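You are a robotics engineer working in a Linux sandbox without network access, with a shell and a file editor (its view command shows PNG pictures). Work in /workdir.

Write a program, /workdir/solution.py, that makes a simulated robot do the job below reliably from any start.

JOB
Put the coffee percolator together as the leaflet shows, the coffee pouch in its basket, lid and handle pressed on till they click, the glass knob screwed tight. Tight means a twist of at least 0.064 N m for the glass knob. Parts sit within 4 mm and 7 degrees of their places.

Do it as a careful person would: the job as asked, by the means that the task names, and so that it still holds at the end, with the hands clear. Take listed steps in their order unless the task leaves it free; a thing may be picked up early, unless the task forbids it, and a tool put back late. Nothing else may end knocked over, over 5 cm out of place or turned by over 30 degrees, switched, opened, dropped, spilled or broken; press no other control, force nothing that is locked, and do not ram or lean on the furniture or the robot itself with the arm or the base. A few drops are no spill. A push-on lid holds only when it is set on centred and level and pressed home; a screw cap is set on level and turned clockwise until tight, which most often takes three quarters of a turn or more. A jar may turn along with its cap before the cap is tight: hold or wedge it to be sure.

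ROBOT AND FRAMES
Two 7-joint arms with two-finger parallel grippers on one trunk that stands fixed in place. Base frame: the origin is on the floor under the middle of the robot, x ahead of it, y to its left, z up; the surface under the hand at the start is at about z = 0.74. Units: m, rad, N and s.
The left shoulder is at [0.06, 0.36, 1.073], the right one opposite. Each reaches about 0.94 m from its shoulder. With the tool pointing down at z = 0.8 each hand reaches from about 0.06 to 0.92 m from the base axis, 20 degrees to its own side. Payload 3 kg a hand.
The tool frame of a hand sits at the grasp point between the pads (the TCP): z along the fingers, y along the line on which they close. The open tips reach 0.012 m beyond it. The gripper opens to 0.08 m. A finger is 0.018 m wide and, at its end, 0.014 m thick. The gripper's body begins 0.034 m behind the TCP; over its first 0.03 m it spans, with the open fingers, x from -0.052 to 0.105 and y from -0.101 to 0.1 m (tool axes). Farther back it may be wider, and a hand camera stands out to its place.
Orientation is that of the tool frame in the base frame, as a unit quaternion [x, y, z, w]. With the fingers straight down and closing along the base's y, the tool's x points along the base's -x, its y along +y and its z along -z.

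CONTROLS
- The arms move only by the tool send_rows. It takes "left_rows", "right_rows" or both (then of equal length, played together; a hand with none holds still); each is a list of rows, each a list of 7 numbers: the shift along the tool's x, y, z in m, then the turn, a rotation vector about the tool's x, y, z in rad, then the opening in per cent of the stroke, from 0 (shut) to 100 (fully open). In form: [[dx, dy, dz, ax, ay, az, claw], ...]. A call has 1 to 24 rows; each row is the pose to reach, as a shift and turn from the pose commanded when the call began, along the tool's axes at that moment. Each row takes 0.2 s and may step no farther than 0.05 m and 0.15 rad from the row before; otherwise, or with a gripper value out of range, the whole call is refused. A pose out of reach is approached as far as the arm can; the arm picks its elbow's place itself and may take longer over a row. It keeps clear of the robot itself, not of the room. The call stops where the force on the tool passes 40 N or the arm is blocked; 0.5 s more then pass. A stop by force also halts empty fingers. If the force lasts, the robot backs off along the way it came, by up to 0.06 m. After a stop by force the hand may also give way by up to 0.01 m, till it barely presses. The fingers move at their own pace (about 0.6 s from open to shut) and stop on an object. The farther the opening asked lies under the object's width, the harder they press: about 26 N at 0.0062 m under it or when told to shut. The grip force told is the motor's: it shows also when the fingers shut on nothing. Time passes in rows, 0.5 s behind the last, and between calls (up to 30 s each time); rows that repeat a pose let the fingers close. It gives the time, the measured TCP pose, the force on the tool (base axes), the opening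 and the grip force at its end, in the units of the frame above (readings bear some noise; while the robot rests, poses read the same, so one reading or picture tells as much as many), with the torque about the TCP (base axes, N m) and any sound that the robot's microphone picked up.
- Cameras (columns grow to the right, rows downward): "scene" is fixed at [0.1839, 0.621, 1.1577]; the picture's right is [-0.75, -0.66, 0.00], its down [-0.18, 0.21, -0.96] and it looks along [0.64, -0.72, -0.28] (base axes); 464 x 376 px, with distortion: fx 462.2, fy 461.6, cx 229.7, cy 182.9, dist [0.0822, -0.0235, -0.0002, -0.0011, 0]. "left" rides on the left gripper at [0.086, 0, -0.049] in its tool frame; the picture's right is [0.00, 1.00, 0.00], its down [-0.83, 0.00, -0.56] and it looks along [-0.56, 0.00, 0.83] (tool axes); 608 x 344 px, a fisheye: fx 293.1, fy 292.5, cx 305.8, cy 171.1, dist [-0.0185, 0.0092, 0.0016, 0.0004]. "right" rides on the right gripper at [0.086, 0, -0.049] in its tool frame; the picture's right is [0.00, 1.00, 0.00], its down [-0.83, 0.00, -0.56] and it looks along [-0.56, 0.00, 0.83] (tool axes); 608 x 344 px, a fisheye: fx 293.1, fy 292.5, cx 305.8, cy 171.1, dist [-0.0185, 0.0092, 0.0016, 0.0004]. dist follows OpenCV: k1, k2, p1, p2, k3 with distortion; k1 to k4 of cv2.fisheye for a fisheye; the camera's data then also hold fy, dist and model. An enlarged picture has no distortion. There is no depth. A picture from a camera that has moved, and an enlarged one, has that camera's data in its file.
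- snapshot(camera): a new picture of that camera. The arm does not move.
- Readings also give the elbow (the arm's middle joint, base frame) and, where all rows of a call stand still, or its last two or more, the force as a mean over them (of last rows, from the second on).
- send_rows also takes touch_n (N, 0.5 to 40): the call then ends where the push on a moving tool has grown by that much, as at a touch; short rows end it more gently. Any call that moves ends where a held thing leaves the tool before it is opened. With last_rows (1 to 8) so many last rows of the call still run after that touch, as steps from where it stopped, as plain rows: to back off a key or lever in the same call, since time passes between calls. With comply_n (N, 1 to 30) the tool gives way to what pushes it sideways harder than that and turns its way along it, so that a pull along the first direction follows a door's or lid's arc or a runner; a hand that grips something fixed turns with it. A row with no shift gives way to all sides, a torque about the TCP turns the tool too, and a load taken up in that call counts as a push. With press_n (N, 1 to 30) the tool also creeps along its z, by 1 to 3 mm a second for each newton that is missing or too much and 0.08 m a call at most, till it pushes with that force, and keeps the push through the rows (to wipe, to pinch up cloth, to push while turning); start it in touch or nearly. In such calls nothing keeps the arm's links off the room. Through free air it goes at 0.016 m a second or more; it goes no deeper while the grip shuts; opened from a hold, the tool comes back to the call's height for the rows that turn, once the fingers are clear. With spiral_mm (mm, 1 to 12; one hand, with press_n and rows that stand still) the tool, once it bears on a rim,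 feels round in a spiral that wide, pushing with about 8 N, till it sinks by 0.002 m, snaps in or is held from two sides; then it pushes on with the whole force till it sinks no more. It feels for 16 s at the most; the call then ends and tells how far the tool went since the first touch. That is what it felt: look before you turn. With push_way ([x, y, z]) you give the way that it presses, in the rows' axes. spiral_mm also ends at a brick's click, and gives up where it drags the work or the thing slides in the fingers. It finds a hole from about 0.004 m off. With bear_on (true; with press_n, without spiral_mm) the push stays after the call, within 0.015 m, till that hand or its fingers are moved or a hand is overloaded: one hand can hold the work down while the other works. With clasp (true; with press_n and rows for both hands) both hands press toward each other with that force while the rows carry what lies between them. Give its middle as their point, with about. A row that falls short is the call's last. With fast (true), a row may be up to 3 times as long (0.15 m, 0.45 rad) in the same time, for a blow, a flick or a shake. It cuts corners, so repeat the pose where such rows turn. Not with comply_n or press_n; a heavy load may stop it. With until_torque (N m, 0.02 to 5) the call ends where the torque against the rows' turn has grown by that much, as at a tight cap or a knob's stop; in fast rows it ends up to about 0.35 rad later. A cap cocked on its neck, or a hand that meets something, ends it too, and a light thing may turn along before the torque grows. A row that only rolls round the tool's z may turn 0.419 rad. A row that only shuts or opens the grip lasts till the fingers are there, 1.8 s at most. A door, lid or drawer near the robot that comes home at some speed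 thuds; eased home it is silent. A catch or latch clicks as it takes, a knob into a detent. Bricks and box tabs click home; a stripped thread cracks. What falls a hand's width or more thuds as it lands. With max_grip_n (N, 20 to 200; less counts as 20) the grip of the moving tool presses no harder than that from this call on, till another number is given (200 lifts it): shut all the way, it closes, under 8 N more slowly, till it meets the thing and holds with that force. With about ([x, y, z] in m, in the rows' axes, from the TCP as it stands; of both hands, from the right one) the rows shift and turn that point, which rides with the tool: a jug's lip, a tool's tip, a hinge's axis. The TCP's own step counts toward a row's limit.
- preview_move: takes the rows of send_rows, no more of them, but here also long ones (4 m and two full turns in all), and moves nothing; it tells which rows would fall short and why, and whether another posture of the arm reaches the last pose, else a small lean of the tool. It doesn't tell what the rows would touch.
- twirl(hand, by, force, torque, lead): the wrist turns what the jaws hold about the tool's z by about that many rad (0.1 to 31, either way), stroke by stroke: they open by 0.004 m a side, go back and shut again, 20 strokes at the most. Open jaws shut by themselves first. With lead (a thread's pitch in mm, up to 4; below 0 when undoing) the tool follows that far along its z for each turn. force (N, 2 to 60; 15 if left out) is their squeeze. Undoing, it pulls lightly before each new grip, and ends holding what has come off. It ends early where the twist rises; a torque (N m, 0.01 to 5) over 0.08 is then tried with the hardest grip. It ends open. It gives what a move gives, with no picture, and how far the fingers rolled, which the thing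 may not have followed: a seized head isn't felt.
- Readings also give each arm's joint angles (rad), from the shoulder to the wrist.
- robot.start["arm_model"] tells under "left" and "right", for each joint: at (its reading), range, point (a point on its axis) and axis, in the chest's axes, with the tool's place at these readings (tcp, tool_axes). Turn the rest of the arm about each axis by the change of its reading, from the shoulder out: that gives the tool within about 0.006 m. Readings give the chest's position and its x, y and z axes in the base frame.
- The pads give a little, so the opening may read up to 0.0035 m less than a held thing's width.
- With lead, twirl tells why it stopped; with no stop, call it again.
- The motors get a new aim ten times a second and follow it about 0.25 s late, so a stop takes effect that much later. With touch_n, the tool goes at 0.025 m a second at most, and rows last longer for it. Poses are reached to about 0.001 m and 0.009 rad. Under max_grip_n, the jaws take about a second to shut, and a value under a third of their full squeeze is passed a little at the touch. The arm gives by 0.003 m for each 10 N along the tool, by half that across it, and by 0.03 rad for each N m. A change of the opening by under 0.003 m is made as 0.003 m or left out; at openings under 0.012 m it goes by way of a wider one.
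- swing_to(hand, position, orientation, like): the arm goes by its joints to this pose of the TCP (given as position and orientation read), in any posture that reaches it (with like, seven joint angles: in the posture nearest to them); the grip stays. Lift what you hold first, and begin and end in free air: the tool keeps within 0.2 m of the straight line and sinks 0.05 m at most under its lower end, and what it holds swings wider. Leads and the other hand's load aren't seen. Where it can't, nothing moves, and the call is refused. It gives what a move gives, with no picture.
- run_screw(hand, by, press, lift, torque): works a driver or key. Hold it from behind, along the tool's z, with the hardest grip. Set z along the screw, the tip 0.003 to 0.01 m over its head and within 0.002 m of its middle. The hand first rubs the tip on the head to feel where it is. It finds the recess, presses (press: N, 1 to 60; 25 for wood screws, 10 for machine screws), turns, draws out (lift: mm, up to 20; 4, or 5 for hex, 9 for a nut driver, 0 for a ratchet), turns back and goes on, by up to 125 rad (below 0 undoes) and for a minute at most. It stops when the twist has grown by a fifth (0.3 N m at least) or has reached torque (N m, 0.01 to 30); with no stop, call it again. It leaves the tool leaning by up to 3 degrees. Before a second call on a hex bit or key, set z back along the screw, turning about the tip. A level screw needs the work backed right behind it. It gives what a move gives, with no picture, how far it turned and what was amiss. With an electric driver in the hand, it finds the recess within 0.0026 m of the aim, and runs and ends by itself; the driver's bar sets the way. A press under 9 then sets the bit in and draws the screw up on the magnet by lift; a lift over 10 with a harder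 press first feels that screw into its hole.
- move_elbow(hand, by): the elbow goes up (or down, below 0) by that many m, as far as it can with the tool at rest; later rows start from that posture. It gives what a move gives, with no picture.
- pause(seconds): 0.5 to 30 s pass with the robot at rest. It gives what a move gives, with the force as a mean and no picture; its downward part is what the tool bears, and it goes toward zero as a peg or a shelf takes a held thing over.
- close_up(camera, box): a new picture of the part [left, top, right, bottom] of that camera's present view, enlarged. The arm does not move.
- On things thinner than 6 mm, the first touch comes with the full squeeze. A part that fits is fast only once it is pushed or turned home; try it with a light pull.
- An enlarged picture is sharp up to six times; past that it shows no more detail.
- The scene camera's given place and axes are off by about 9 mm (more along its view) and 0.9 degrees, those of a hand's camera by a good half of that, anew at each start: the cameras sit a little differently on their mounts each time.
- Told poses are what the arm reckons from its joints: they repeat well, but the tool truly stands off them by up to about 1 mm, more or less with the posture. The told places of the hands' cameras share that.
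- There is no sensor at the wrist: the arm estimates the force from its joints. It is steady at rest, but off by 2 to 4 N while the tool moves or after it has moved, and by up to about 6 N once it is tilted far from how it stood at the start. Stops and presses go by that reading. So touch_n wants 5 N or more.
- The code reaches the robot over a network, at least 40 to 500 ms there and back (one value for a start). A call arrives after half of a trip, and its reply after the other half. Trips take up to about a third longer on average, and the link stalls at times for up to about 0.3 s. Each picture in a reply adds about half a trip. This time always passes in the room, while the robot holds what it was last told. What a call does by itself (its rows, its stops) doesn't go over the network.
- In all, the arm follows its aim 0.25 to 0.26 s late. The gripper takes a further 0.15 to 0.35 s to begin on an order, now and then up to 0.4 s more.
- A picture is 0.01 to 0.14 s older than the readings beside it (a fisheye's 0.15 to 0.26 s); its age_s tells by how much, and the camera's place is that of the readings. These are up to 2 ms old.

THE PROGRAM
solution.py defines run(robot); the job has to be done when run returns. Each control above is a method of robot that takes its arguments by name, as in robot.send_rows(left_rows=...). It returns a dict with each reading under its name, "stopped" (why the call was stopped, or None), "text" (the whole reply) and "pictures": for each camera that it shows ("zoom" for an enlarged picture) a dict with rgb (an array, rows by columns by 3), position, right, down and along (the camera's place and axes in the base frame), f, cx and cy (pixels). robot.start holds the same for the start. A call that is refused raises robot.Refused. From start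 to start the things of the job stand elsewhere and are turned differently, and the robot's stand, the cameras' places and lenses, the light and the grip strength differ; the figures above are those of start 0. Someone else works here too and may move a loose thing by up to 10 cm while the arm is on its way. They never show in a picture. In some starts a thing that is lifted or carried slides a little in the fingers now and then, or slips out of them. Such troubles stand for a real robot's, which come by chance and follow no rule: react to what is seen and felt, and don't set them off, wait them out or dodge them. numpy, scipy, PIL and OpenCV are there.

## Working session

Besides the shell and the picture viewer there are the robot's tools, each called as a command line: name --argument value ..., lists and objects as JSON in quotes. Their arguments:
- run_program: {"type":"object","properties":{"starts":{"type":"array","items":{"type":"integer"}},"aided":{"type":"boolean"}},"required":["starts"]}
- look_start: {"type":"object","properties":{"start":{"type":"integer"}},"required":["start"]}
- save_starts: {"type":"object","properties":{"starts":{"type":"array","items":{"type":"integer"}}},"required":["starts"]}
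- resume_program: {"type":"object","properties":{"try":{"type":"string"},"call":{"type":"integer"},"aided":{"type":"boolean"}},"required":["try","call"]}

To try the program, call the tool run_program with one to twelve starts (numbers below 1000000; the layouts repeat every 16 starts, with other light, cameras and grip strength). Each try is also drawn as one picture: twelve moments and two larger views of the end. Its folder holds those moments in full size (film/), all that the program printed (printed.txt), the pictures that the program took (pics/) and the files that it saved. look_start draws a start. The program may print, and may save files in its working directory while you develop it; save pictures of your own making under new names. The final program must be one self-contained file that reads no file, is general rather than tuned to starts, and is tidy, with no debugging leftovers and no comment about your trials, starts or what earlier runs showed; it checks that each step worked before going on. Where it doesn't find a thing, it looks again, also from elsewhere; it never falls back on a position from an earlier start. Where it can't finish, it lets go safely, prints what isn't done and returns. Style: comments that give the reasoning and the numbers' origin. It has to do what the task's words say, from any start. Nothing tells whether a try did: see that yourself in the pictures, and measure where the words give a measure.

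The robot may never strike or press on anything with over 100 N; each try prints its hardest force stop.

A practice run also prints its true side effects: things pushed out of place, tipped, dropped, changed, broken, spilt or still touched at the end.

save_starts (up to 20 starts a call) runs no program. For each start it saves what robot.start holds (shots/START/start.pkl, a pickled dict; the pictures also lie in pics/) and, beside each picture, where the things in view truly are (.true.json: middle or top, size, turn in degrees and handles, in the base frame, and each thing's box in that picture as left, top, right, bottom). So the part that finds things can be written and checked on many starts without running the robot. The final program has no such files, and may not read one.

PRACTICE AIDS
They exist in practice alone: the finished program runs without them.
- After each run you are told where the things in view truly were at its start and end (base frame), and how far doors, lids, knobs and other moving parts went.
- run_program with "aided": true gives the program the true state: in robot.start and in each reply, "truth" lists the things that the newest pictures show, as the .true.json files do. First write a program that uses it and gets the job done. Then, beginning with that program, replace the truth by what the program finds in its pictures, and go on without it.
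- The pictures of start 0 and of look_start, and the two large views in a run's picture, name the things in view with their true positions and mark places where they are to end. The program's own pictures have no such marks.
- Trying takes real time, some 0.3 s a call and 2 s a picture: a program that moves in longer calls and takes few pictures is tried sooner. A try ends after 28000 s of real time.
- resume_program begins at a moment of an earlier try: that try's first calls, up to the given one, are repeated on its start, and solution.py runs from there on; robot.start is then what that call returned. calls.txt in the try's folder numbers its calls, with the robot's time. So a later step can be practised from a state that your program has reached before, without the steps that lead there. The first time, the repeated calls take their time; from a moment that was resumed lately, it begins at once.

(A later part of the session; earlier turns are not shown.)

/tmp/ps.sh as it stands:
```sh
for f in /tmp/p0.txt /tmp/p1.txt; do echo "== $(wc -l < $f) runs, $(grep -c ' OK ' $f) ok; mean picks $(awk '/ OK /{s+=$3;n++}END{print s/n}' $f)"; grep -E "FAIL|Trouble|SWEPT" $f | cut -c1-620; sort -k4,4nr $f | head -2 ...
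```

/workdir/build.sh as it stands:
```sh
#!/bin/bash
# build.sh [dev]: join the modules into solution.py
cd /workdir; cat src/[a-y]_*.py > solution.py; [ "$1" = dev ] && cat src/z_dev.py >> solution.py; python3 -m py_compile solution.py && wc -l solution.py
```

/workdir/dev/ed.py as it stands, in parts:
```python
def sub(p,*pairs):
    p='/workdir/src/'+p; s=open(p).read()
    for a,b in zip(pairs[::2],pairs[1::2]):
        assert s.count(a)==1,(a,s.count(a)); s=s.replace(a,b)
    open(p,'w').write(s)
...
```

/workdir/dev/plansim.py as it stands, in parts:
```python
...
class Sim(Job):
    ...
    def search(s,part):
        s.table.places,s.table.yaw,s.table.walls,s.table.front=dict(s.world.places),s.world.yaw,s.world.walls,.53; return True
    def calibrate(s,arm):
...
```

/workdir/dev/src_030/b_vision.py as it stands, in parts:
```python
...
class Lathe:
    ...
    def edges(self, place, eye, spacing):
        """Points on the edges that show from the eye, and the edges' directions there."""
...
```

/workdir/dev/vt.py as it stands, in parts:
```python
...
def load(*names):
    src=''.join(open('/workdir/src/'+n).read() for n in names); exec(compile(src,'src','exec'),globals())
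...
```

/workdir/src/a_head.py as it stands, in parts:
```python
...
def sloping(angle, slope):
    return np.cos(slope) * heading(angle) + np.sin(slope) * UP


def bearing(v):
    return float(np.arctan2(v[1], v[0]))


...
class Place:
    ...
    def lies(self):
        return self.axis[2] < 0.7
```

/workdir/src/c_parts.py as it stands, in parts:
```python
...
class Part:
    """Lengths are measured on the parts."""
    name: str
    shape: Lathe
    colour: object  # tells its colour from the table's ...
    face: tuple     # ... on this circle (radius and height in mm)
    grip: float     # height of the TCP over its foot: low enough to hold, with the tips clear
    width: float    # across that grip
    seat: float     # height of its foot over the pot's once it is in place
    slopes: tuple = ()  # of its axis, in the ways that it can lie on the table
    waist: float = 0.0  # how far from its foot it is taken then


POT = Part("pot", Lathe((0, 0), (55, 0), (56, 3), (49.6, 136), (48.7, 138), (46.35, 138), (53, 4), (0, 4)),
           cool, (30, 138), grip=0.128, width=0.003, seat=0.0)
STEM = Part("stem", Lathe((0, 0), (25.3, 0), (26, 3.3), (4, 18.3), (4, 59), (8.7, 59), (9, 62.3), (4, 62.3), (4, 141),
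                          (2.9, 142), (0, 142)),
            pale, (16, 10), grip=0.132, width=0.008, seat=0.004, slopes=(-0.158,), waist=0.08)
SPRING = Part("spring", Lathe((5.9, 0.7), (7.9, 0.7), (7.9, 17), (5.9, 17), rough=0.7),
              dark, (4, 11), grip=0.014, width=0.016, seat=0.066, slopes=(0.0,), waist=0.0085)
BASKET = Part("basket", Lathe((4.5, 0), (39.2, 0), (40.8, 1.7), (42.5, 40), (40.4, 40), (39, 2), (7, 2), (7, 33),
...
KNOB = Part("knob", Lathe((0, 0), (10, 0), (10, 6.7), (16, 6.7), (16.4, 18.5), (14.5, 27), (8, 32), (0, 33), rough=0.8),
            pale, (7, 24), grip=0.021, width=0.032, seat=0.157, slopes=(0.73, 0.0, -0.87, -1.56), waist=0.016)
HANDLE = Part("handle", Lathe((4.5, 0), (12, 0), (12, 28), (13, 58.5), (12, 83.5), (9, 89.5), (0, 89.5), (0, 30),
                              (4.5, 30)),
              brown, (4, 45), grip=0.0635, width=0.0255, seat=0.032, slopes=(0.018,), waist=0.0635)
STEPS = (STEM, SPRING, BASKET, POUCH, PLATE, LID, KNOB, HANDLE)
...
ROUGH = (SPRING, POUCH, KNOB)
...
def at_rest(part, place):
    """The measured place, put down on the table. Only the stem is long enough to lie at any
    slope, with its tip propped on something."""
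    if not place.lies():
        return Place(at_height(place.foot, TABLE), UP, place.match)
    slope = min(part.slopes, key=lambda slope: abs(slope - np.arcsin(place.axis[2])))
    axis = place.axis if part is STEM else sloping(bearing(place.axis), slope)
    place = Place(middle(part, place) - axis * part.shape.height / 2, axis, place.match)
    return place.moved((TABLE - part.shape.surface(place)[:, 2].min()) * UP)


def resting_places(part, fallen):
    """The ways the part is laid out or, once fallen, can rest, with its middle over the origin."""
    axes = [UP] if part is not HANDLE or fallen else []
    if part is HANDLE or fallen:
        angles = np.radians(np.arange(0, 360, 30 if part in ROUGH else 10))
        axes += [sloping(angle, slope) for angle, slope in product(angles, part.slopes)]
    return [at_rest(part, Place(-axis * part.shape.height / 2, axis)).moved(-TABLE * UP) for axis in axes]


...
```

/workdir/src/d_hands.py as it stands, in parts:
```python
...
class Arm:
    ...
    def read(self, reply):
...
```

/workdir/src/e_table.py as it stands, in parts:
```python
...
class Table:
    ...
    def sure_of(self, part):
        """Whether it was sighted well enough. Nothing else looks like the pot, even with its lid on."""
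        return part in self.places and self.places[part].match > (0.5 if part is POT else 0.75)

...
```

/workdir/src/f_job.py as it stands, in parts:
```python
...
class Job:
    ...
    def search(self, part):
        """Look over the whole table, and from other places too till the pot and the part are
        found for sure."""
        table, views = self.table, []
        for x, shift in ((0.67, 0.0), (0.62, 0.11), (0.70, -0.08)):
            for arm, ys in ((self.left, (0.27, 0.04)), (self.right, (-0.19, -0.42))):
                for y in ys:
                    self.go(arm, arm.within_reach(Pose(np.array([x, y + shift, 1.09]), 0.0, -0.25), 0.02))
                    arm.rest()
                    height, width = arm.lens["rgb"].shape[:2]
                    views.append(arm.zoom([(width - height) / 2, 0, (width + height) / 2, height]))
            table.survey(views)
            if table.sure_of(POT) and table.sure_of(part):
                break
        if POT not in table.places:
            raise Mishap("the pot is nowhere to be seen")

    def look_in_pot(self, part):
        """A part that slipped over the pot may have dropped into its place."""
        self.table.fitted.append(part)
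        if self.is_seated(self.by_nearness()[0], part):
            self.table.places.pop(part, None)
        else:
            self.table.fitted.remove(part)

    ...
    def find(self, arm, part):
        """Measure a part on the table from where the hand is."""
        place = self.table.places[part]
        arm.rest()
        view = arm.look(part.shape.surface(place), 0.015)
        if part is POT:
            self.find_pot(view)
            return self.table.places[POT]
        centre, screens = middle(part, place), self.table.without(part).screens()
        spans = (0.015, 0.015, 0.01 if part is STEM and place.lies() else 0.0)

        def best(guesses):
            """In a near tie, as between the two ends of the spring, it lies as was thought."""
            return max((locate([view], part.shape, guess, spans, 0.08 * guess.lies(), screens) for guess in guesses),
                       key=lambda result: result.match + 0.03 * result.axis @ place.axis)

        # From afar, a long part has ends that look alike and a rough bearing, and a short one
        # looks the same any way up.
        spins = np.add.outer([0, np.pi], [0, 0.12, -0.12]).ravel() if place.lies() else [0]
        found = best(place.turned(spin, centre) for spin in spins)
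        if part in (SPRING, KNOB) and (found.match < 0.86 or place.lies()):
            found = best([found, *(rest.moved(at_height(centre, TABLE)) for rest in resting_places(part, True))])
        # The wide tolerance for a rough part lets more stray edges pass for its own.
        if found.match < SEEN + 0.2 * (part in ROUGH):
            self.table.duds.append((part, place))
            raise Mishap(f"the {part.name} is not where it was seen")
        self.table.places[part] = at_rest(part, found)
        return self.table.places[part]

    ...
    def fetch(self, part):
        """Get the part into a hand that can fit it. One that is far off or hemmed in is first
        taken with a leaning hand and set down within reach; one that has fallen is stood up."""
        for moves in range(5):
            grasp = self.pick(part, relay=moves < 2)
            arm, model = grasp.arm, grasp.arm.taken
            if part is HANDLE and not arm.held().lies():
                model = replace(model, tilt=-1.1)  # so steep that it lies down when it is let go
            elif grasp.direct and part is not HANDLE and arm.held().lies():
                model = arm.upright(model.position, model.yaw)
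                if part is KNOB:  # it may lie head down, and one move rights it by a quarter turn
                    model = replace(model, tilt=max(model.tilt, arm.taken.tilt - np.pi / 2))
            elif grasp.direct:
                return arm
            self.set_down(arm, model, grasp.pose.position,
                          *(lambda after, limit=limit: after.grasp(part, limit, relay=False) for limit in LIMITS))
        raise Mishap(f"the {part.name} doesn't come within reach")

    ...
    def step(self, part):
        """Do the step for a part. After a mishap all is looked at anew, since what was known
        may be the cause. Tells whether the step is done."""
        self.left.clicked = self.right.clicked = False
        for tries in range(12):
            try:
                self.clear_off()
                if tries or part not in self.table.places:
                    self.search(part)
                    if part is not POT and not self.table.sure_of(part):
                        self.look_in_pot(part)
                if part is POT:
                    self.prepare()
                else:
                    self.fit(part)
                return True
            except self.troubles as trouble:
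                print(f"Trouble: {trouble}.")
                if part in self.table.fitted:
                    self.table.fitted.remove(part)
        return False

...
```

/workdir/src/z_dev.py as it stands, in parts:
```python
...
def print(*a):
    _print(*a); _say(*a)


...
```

```bash
cd /workdir && python3 - <<'E'
import pickle,numpy as np
L=pickle.load(open('runs/039_start34/log.pkl','rb'))
import itertools
for c,g in itertools.groupby([e for e in L if e['name']=='knob' and e['who'] in('best','find')],key=lambda e:e['call']):
    g=sorted(g,key=lambda e:-e['found'][2]); t=g[0]['truth']
    print(c,'true',t['centre'],t['tilt'],t['yaw'],len(g),' | '.join('%.2f t%.0f b%.0f'%(e['found'][2],np.degrees(np.arccos(e['found'][1][2])),np.degrees(np.arctan2(e['found'][1][1],e['found'][1][0]))) for e in g[:4]))
E
grep -E "survey|picked|set down|Trouble|LAID|lowered|seated" runs/039_start34/dev.txt | cut -c1-150 | head -30
```

```text
25 true [0.712, -0.261, 0.756] 0 53.0 1 0.99 t0 b-129
60 true [0.768, -0.325, 0.756] 180 42.0 51 0.83 t52 b-162 | 0.82 t177 b-7 | 0.82 t177 b-8 | 0.82 t177 b-2
64 true [0.768, -0.325, 0.756] 180 42.0 56 0.85 t26 b-170 | 0.85 t26 b-170 | 0.85 t26 b-170 | 0.84 t98 b-176
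68 true [0.768, -0.325, 0.756] 180 42.0 51 0.83 t177 b14 | 0.83 t177 b15 | 0.83 t177 b6 | 0.82 t177 b1
72 true [0.768, -0.325, 0.756] 180 42.0 56 0.87 t25 b-168 | 0.86 t25 b-168 | 0.85 t27 b-147 | 0.85 t26 b-170
76 true [0.768, -0.325, 0.756] 180 42.0 51 0.82 t177 b2 | 0.82 t177 b11 | 0.82 t177 b-0 | 0.82 t177 b9
100 true [0.768, -0.325, 0.756] 180 42.0 51 0.83 t52 b-162 | 0.83 t177 b-10 | 0.82 t177 b-3 | 0.82 t177 b-4
104 true [0.768, -0.325, 0.756] 180 42.0 56 0.86 t25 b-169 | 0.86 t25 b-169 | 0.85 t98 b-176 | 0.85 t0 b112
108 true [0.768, -0.325, 0.756] 180 42.0 51 0.82 t177 b10 | 0.82 t177 b11 | 0.82 t177 b-2 | 0.82 t177 b10
382 true [0.671, -0.077, 0.915] 179 -156.0 51 0.70 t44 b151 | 0.67 t46 b-148 | 0.67 t53 b119 | 0.66 t44 b-154
425 true [0.671, -0.077, 0.915] 179 -156.0 51 0.70 t44 b149 | 0.69 t47 b-147 | 0.67 t44 b145 | 0.66 t49 b105
429 true [0.671, -0.077, 0.915] 179 -156.0 51 0.70 t53 b117 | 0.68 t44 b-144 | 0.68 t45 b149 | 0.67 t48 b101
433 true [0.671, -0.077, 0.915] 179 -156.0 56 0.72 t56 b75 | 0.72 t56 b75 | 0.70 t55 b158 | 0.69 t55 b162
437 true [0.671, -0.077, 0.915] 179 -156.0 56 0.73 t59 b147 | 0.73 t59 b45 | 0.69 t52 b47 | 0.68 t58 b50
442 true [0.671, -0.077, 0.915] 179 -156.0 56 0.68 t58 b166 | 0.67 t55 b-100 | 0.66 t57 b-110 | 0.66 t59 b-101
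500 true [0.671, -0.077, 0.915] 179 -156.0 51 0.70 t43 b151 | 0.69 t46 b-150 | 0.68 t46 b-149 | 0.67 t53 b119
570 true [0.671, -0.077, 0.915] 179 -156.0 51 0.66 t51 b111 | 0.65 t47 b-141 | 0.65 t45 b179 | 0.64 t46 b106
574 true [0.671, -0.077, 0.915] 179 -156.0 56 0.72 t57 b82 | 0.71 t54 b75 | 0.71 t52 b159 | 0.71 t53 b155
578 true [0.671, -0.077, 0.915] 179 -156.0 56 0.73 t59 b53 | 0.69 t58 b57 | 0.69 t51 b153 | 0.68 t52 b52
583 true [0.671, -0.077, 0.915] 179 -156.0 56 0.64 t80 b-173 | 0.63 t67 b-174 | 0.63 t37 b-76 | 0.62 t38 b172
588 true [0.671, -0.077, 0.915] 179 -156.0 51 0.76 t54 b115 | 0.72 t62 b-149 | 0.72 t61 b-150 | 0.71 t53 b116
656 true [0.671, -0.077, 0.915] 179 -156.0 51 0.64 t48 b108 | 0.63 t44 b154 | 0.62 t49 b-136 | 0.60 t58 b-175
660 true [0.671, -0.077, 0.915] 179 -156.0 56 0.71 t54 b154 | 0.71 t53 b90 | 0.70 t56 b85 | 0.70 t48 b87
664 true [0.671, -0.077, 0.915] 179 -156.0 56 0.72 t59 b150 | 0.69 t53 b47 | 0.66 t51 b88 | 0.66 t51 b88
669 true [0.671, -0.077, 0.915] 179 -156.0 56 0.69 t49 b104 | 0.69 t42 b-10 | 0.68 t54 b110 | 0.67 t57 b-170
673 true [0.671, -0.077, 0.915] 179 -156.0 56 0.74 t54 b78 | 0.74 t53 b80 | 0.73 t53 b79 | 0.73 t51 b89
714 true [0.671, -0.077, 0.915] 179 -156.0 51 0.69 t44 b146 | 0.68 t47 b-148 | 0.65 t48 b-163 | 0.63 t49 b105
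757 true [0.671, -0.077, 0.915] 179 -156.0 51 0.72 t45 b150 | 0.68 t47 b-146 | 0.67 t44 b149 | 0.65 t49 b104
761 true [0.671, -0.077, 0.915] 179 -156.0 51 0.69 t54 b115 | 0.67 t45 b-144 | 0.67 t45 b149 | 0.67 t87 b-165
765 true [0.671, -0.077, 0.915] 179 -156.0 56 0.72 t56 b73 | 0.71 t53 b81 | 0.70 t44 b-41 | 0.67 t46 b132
769 true [0.671, -0.077, 0.915] 179 -156.0 56 0.73 t59 b146 | 0.73 t59 b44 | 0.70 t58 b48 | 0.69 t51 b46
774 true [0.671, -0.077, 0.915] 179 -156.0 56 0.68 t59 b165 | 0.67 t99 b-163 | 0.66 t55 b-99 | 0.66 t55 b-101
831 true [0.671, -0.077, 0.915] 179 -156.0 51 0.66 t51 b109 | 0.65 t48 b-142 | 0.63 t45 b178 | 0.62 t46 b107
835 true [0.671, -0.077, 0.915] 179 -156.0 56 0.75 t54 b68 | 0.71 t54 b158 | 0.70 t53 b138 | 0.70 t54 b76
840 true [0.671, -0.077, 0.915] 179 -156.0 56 0.66 t37 b166 | 0.65 t37 b-73 | 0.64 t46 b-30 | 0.63 t62 b-86
845 true [0.671, -0.077, 0.915] 179 -156.0 51 0.73 t53 b120 | 0.68 t45 b-140 | 0.68 t47 b104 | 0.68 t45 b152
849 true [0.671, -0.077, 0.915] 179 -156.0 56 0.72 t53 b85 | 0.70 t51 b84 | 0.69 t54 b150 | 0.68 t55 b168
890 true [0.671, -0.077, 0.915] 179 -156.0 51 0.66 t48 b120 | 0.65 t46 b179 | 0.64 t50 b-151 | 0.62 t54 b-130
894 true [0.671, -0.077, 0.915] 179 -156.0 56 0.72 t53 b86 | 0.72 t51 b85 | 0.71 t48 b84 | 0.70 t54 b152
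898 true [0.671, -0.077, 0.915] 179 -156.0 56 0.69 t54 b150 | 0.69 t52 b43 | 0.68 t40 b41 | 0.66 t54 b89
903 true [0.671, -0.077, 0.915] 179 -156.0 56 0.68 t47 b-122 | 0.68 t55 b170 | 0.65 t51 b-136 | 0.65 t54 b156
907 true [0.671, -0.077, 0.915] 179 -156.0 56 0.68 t56 b177 | 0.68 t54 b-95 | 0.67 t51 b-101 | 0.66 t56 b-90
965 true [0.671, -0.077, 0.915] 179 -156.0 51 0.65 t48 b115 | 0.63 t45 b179 | 0.62 t51 b-154 | 0.61 t45 b150
969 true [0.671, -0.077, 0.915] 179 -156.0 56 0.71 t55 b76 | 0.71 t55 b75 | 0.71 t56 b74 | 0.69 t46 b-76
973 true [0.671, -0.077, 0.915] 179 -156.0 56 0.68 t51 b86 | 0.68 t52 b47 | 0.67 t57 b149 | 0.66 t51 b86
977 true [0.671, -0.077, 0.915] 179 -156.0 56 0.68 t53 b44 | 0.67 t54 b152 | 0.66 t51 b85 | 0.65 t51 b85
982 true [0.671, -0.077, 0.915] 179 -156.0 56 0.69 t56 b170 | 0.69 t56 b171 | 0.67 t99 b-163 | 0.66 t56 b-111
[21 589s] survey 4 front 0.532 yaw -8 pot 0.66 (0.661,-0.090) kno 1.38 (0.713,-0.264) han 1.43 (0.618,-0.390)
[28 607s] picked knob right tilt0 roll0 yaw-7 cost0.1 hold [ 0.9 -0.8 21. ]
[36 623s] LAID knob {'name': 'glass knob', 'centre': [0.768, -0.325, 0.756], 'size': [0.032, 0.032, 0.033], 'yaw': 42.0, 'tilt': 180, 'foot_top_z': [0
[56 669s] survey 4 front 0.532 yaw -8 pot 0.67 (0.661,-0.090) kno 1.37 (0.770,-0.326) han 1.36 (0.617,-0.390)
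[76 743s] Trouble: the knob doesn't keep still.
[96 795s] survey 4 front 0.532 yaw -8 pot 0.65 (0.661,-0.090) kno 1.37 (0.770,-0.326) han 1.41 (0.617,-0.390)
[112 854s] picked knob right tilt0 roll0 yaw3 cost0.0 hold [-0.3 -0.3 21.5]
[124 872s] lowered: left 3.1 (entry 6.0 end 0.0) xy off [0.57 0.79] hold [ 1.2  0.5 21.7] [ 0.    -0.004 -1.   ]
[325 1282s] Trouble: the knob doesn't get tight.
[345 1324s] survey 4 WRONG knob true [0.671, -0.077, 0.915] front 0.532 yaw -30 pot 0.74 (0.673,-0.079) han 1.42 (0.617,-0.390) kno 0.70 (0.851,-0.621
[361 1365s] survey 8 WRONG knob true [0.671, -0.077, 0.915] front 0.532 yaw -26 pot 0.74 (0.673,-0.079) kno 0.66 (0.853,-0.620) han 1.42 (0.617,-0.390
[378 1409s] survey 12 WRONG knob true [0.671, -0.077, 0.915] front 0.532 yaw -30 pot 0.76 (0.672,-0.077) kno 0.85 (0.854,-0.620) han 1.46 (0.617,-0.39
[384 1440s] Trouble: the right hand met something on its way down.
[404 1484s] survey 4 WRONG knob true [0.671, -0.077, 0.915] front 0.532 yaw -28 pot 0.72 (0.672,-0.077) han 1.36 (0.617,-0.390) kno 0.61 (0.850,-0.625
[420 1525s] survey 8 WRONG knob true [0.671, -0.077, 0.915] front 0.532 yaw -30 pot 0.72 (0.672,-0.077) kno 0.79 (0.853,-0.620) han 1.36 (0.617,-0.390
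[442 1610s] Trouble: the knob doesn't keep still.
[462 1664s] survey 4 WRONG knob true [0.671, -0.077, 0.915] front 0.532 yaw -28 pot 0.67 (0.672,-0.077) han 1.41 (0.617,-0.390) kno 0.61 (0.851,-0.623
[478 1705s] survey 8 WRONG knob true [0.671, -0.077, 0.915] front 0.532 yaw -30 pot 0.72 (0.672,-0.077) kno 0.68 (0.853,-0.620) han 1.41 (0.617,-0.390
[495 1749s] survey 12 WRONG knob true [0.671, -0.077, 0.915] front 0.532 yaw -30 pot 0.74 (0.672,-0.077) kno 0.80 (0.854,-0.621) han 1.43 (0.617,-0.39
[502 1780s] Trouble: the right hand met something on its way down.
[522 1825s] survey 4 WRONG knob true [0.671, -0.077, 0.915] front 0.532 yaw -28 pot 0.67 (0.672,-0.077) han 1.42 (0.617,-0.390) kno 0.66 (0.852,-0.623
[538 1866s] survey 8 WRONG knob true [0.671, -0.077, 0.915] front 0.532 yaw -30 pot 0.71 (0.672,-0.077) kno 0.66 (0.848,-0.627) han 1.42 (0.617,-0.390
[555 1910s] survey 12 WRONG knob true [0.671, -0.077, 0.915] front 0.532 yaw -28 pot 0.74 (0.672,-0.077) kno 0.74 (0.848,-0.627) han 1.43 (0.617,-0.39
[560 1927s]   see is_seated knob m0.72 at [ 0.6753 -0.0782  0.8972] moved [3.4 0.4 0. ] lean 0.0 err [ 4.3 -1.2 -1.3] tilt 179
[565 1936s]   see is_seated knob m0.72 at [ 0.6701 -0.0758  0.8972] moved [-1.8  2.8  0. ] lean 0.0 err [-0.9  1.2 -1.3] tilt 179
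[565 1936s] seated knob False {'centre': [0.671, -0.077, 0.915], 'tilt': 179, 'foot_top_z': [0.898, 0.932]}
[588 2023s] Trouble: the knob doesn't keep still.
[608 2079s] survey 4 WRONG knob true [0.671, -0.077, 0.915] front 0.532 yaw -28 pot 0.66 (0.672,-0.077) han 1.41 (0.617,-0.390) kno 0.61 (0.852,-0.623
[624 2119s] survey 8 WRONG knob true [0.671, -0.077, 0.915] front 0.532 yaw -30 pot 0.72 (0.672,-0.077) kno 0.66 (0.854,-0.620) han 1.41 (0.617,-0.390
[641 2164s] survey 12 WRONG knob true [0.671, -0.077, 0.915] front 0.532 yaw -28 pot 0.76 (0.672,-0.077) kno 0.72 (0.851,-0.627) han 1.44 (0.617,-0.39
```

```bash
cd /workdir && cat > /tmp/e1.py <<'E'
exec(open('/workdir/dev/ed.py').read())
sub('c_parts.py','''    slopes: tuple = ()  # of its axis, in the ways that it can lie on the table
    waist: float = 0.0  # how far from its foot it is taken then
''','''    waist: float = 0.0  # if it can lie on its side: how far from its foot it is taken then ...
    slope: float = 0.0  # ... and how its axis slopes
''','slopes=(-0.158,), waist=0.08)','waist=0.08, slope=-0.158)','slopes=(0.0,), waist=0.0085)','waist=0.0085)',
', slopes=(0.73, 0.0, -0.87, -1.56), waist=0.016)',')','slopes=(0.018,), waist=0.0635)','waist=0.0635, slope=0.018)',
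'''    slope = min(part.slopes, key=lambda slope: abs(slope - np.arcsin(place.axis[2])))
    axis = place.axis if part is STEM else sloping(bearing(place.axis), slope)
''','''    axis = place.axis if part is STEM else sloping(bearing(place.axis), part.slope)
''','''    if part is HANDLE or fallen:
        angles = np.radians(np.arange(0, 360, 30 if part in ROUGH else 10))
        axes += [sloping(angle, slope) for angle, slope in product(angles, part.slopes)]
''','''    if part is HANDLE or fallen and part.waist:
        axes += [sloping(angle, part.slope) for angle in np.radians(np.arange(0, 360, 30 if part is SPRING else 10))]
''')
sub('f_job.py','''        # From afar, a long part has ends that look alike and a rough bearing, and a short one
        # looks the same any way up.
''','''        # From afar, a lying part has ends that look alike and a rough bearing, and the small
        # spring looks the same any way up. Seen as it truly is, it has 0.9 of its edges.
''','if part in (SPRING, KNOB) and (found.match < 0.86 or place.lies()):','if part is SPRING and found.match < 0.86:',
'''                if part is KNOB:  # it may lie head down, and one move rights it by a quarter turn
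                    model = replace(model, tilt=max(model.tilt, arm.taken.tilt - np.pi / 2))
''','','''                if part in self.table.fitted:
                    self.table.fitted.remove(part)
''','','''if table.sure_of(POT) and table.sure_of(part):''','''if table.sure_of(POT) and (part in table.fitted or table.sure_of(part)):''',
'''        """A part that slipped over the pot may have dropped into its place."""
        self.table.fitted.append(part)
''','''        """Settle whether the part is in its place. One that slipped may have dropped there."""
        if part not in self.table.fitted:
            self.table.fitted.append(part)
''')
E
python3 /tmp/e1.py; grep -n "fitted" src/f_job.py; (python3 dev/plansim.py 0 24 random > /tmp/p0.txt 2>&1 & python3 dev/plansim.py 100 124 slip > /tmp/p1.txt 2>&1; wait); bash /tmp/ps.sh
```

```text
74:            if table.sure_of(POT) and (part in table.fitted or table.sure_of(part)):
81:        if part not in self.table.fitted:
82:            self.table.fitted.append(part)
86:            self.table.fitted.remove(part)
136:        top = LID if LID in table.fitted else POT
137:        if KNOB in table.fitted:
176:            screens = [other.shape.screen(table.seat(other)) for other in (POT, *table.fitted) if other is not part]
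496:        if part not in table.fitted:
503:            table.fitted.remove(part)
506:            table.fitted.append(part)
557:        print("Not fitted: " + ", ".join(left) + "." if left else "The percolator is put together.")
== 252 runs, 5 ok; mean picks 9
0 FAIL CRASH kdir/dev/plansim.py", line 87, in <module>
1 FAIL CRASH kdir/dev/plansim.py", line 87, in <module>
2 FAIL CRASH kdir/dev/plansim.py", line 87, in <module>
3 FAIL CRASH kdir/dev/plansim.py", line 87, in <module>
4 FAIL CRASH kdir/dev/plansim.py", line 87, in <module>
5 FAIL CRASH kdir/dev/plansim.py", line 87, in <module>
6 FAIL CRASH kdir/dev/plansim.py", line 87, in <module>
7 FAIL CRASH kdir/dev/plansim.py", line 87, in <module>
8 FAIL CRASH kdir/dev/plansim.py", line 87, in <module>
11 FAIL CRASH kdir/dev/plansim.py", line 87, in <module>
13 FAIL CRASH kdir/dev/plansim.py", line 87, in <module>
14 FAIL CRASH kdir/dev/plansim.py", line 87, in <module>
15 FAIL CRASH kdir/dev/plansim.py", line 87, in <module>
16 FAIL CRASH kdir/dev/plansim.py", line 87, in <module>
17 FAIL CRASH kdir/dev/plansim.py", line 87, in <module>
 10 4s MOVED pot(0.67,-0.26) pot:r1 ->pot(0.65,0.07) ste:l0 SLIP ste(0.72,-0.04)L-110 spr:l2 bas:l*9 ->bas(0.82,0.26) bas:l1 SLIP bas(0.72,0.15) pou:l1 pla:r0 lid:r0 pot:l0 ->pot(0.61,0.14) kno:r1 SWEPT MOVED han(0.59,-0.00)
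18 FAIL CRASH kdir/dev/plansim.py", line 87, in <module>
19 FAIL CRASH kdir/dev/plansim.py", line 87, in <module>
20 FAIL CRASH kdir/dev/plansim.py", line 87, in <module>
23 FAIL CRASH kdir/dev/plansim.py", line 87, in <module>
  File "src", line 1703, in run
  File "src", line 1703, in run
== 180 runs, 11 ok; mean picks 10.3636
101 FAIL CRASH kdir/dev/plansim.py", line 87, in <module>
102 OK 10 3s ste:r2 spr:l2 SLIP spr(0.76,0.04)L90 bas:l0 pou:l0 SLIP pou(0.67,0.23) pla:r0 lid:r0 pot:l0 ->pot(0.61,0.14) kno:r0 SWEPT han:r*8 ->han(0.81,-0.22) han:r1
104 FAIL CRASH kdir/dev/plansim.py", line 87, in <module>
105 FAIL CRASH kdir/dev/plansim.py", line 87, in <module>
106 FAIL CRASH kdir/dev/plansim.py", line 87, in <module>
107 FAIL CRASH kdir/dev/plansim.py", line 87, in <module>
108 OK 8 0s ste:l0 SLIP ste(0.68,0.05) spr:l0 bas:l0 pou:l0 pla:r0 lid:r0 kno:r1 SLIP kno(0.75,-0.17) SWEPT han:r0
110 FAIL CRASH kdir/dev/plansim.py", line 87, in <module>
112 OK 11 1s ste:l0 SLIP ste(0.71,0.18)L180 spr:l0 SLIP spr(0.68,0.08)L-90 bas:l*9 ->bas(0.69,0.10) bas:l1 pou:l*8 ->pou(0.82,0.26) pou:l1 pla:r0 lid:r0 kno:r0 SWEPT han:r*15 ->han(0.78,-0.11) han:r1
114 FAIL CRASH kdir/dev/plansim.py", line 87, in <module>
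115 FAIL CRASH kdir/dev/plansim.py", line 87, in <module>
117 FAIL CRASH kdir/dev/plansim.py", line 87, in <module>
118 FAIL CRASH kdir/dev/plansim.py", line 87, in <module>
119 FAIL CRASH kdir/dev/plansim.py", line 87, in <module>
121 FAIL CRASH kdir/dev/plansim.py", line 87, in <module>
123 FAIL CRASH kdir/dev/plansim.py", line 87, in <module>
  File "src", line 1703, in run
  File "src", line 1703, in run
```

```bash
cd /workdir && sed -n 1,8p /tmp/p0.txt | cut -c1-200; sed -i 's/=dict(s.world.places),s.world.yaw/={p:replace(q,match=1.) for p,q in s.world.places.items()},s.world.yaw/' dev/plansim.py;  (python3 dev/plansim.py 0 40 random > /tmp/p0.txt 2>&1 & python3 dev/plansim.py 100 160 slip > /tmp/p1.txt 2>&1; wait); bash /tmp/ps.sh | cut -c1-420
```

```text
0 FAIL CRASH kdir/dev/plansim.py", line 87, in <module>
    try: j.run()
         ~~~~~^^
  File "src", line 1703, in run
  File "src", line 1688, in step
  File "/workdir/dev/plansim.py", line 81, in fit
    Job.fit(s,part)
    ~~~~~~~^^^^^^^^
== 40 runs, 40 ok; mean picks 14.175
33 OK 14 29s pot:r0 ->pot(0.70,0.00) ste:l0 SLIP ste(0.67,0.10) ste:l0 han:r4 ->han(0.82,-0.14) MOVED spr(0.66,-0.09) pla:l*9 ->pla(0.60,-0.14) spr:r*11 ->spr(0.70,-0.14) spr:r0 bas:l1 pou:l1 pla:l1 SLIP pla(0.59,-0.14) pla:r0 MOVED lid(0.62,-0.41) lid:r0 kno:r1 han:r3
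36 OK 15 21s pot:r0 ->pot(0.61,-0.09) ste:l0 pot:l1 ->pot(0.75,0.07) spr:r*13 ->spr(0.67,-0.09) spr:l1 pot:l0 ->pot(0.65,-0.06) bas:l0 SLIP bas(0.65,0.06) bas:l1 pou:l0 SLIP pou(0.69,0.10) pou:l0 pla:r*8 ->pla(0.82,-0.38) pla:r1 MOVED lid(0.70,-0.51) lid:r0 kno:r0 han:r0
== 60 runs, 60 ok; mean picks 12.7333
107 OK 16 20s pot:r0 ->pot(0.61,-0.06) ste:l*10 ->ste(0.77,0.03) ste:l1 SLIP ste(0.68,0.01)L130 bas:l0 ->bas(0.73,0.09) ste:l*12 ->ste(0.61,0.10) ste:l1 ->ste(0.61,0.12) ste:l0 spr:r4 bas:l0 pou:l0 pla:r0 lid:r0 SLIP lid(0.69,-0.15) lid:r3 kno:r*8 ->kno(0.82,-0.42) kno:r1 han:r0
111 OK 16 7s pot:r1 ->pot(0.61,-0.16) ste:l2 spr:r0 SLIP spr(0.72,-0.07)L0 kno:r4 ->kno(0.75,-0.12) spr:r*12 ->spr(0.72,0.00) spr:l1 ->spr(0.73,-0.01) spr:r1 bas:l0 pou:l0 SLIP pou(0.58,0.07) pou:l0 pla:r1 lid:r1 kno:r*8 ->kno(0.77,-0.18) kno:r1 han:l*14 ->han(0.72,-0.00) han:r1
```

```bash
cd /workdir; ./build.sh dev; rm -rf dev/src_040; cp -r src dev/src_040
```

```text
1855 solution.py
```

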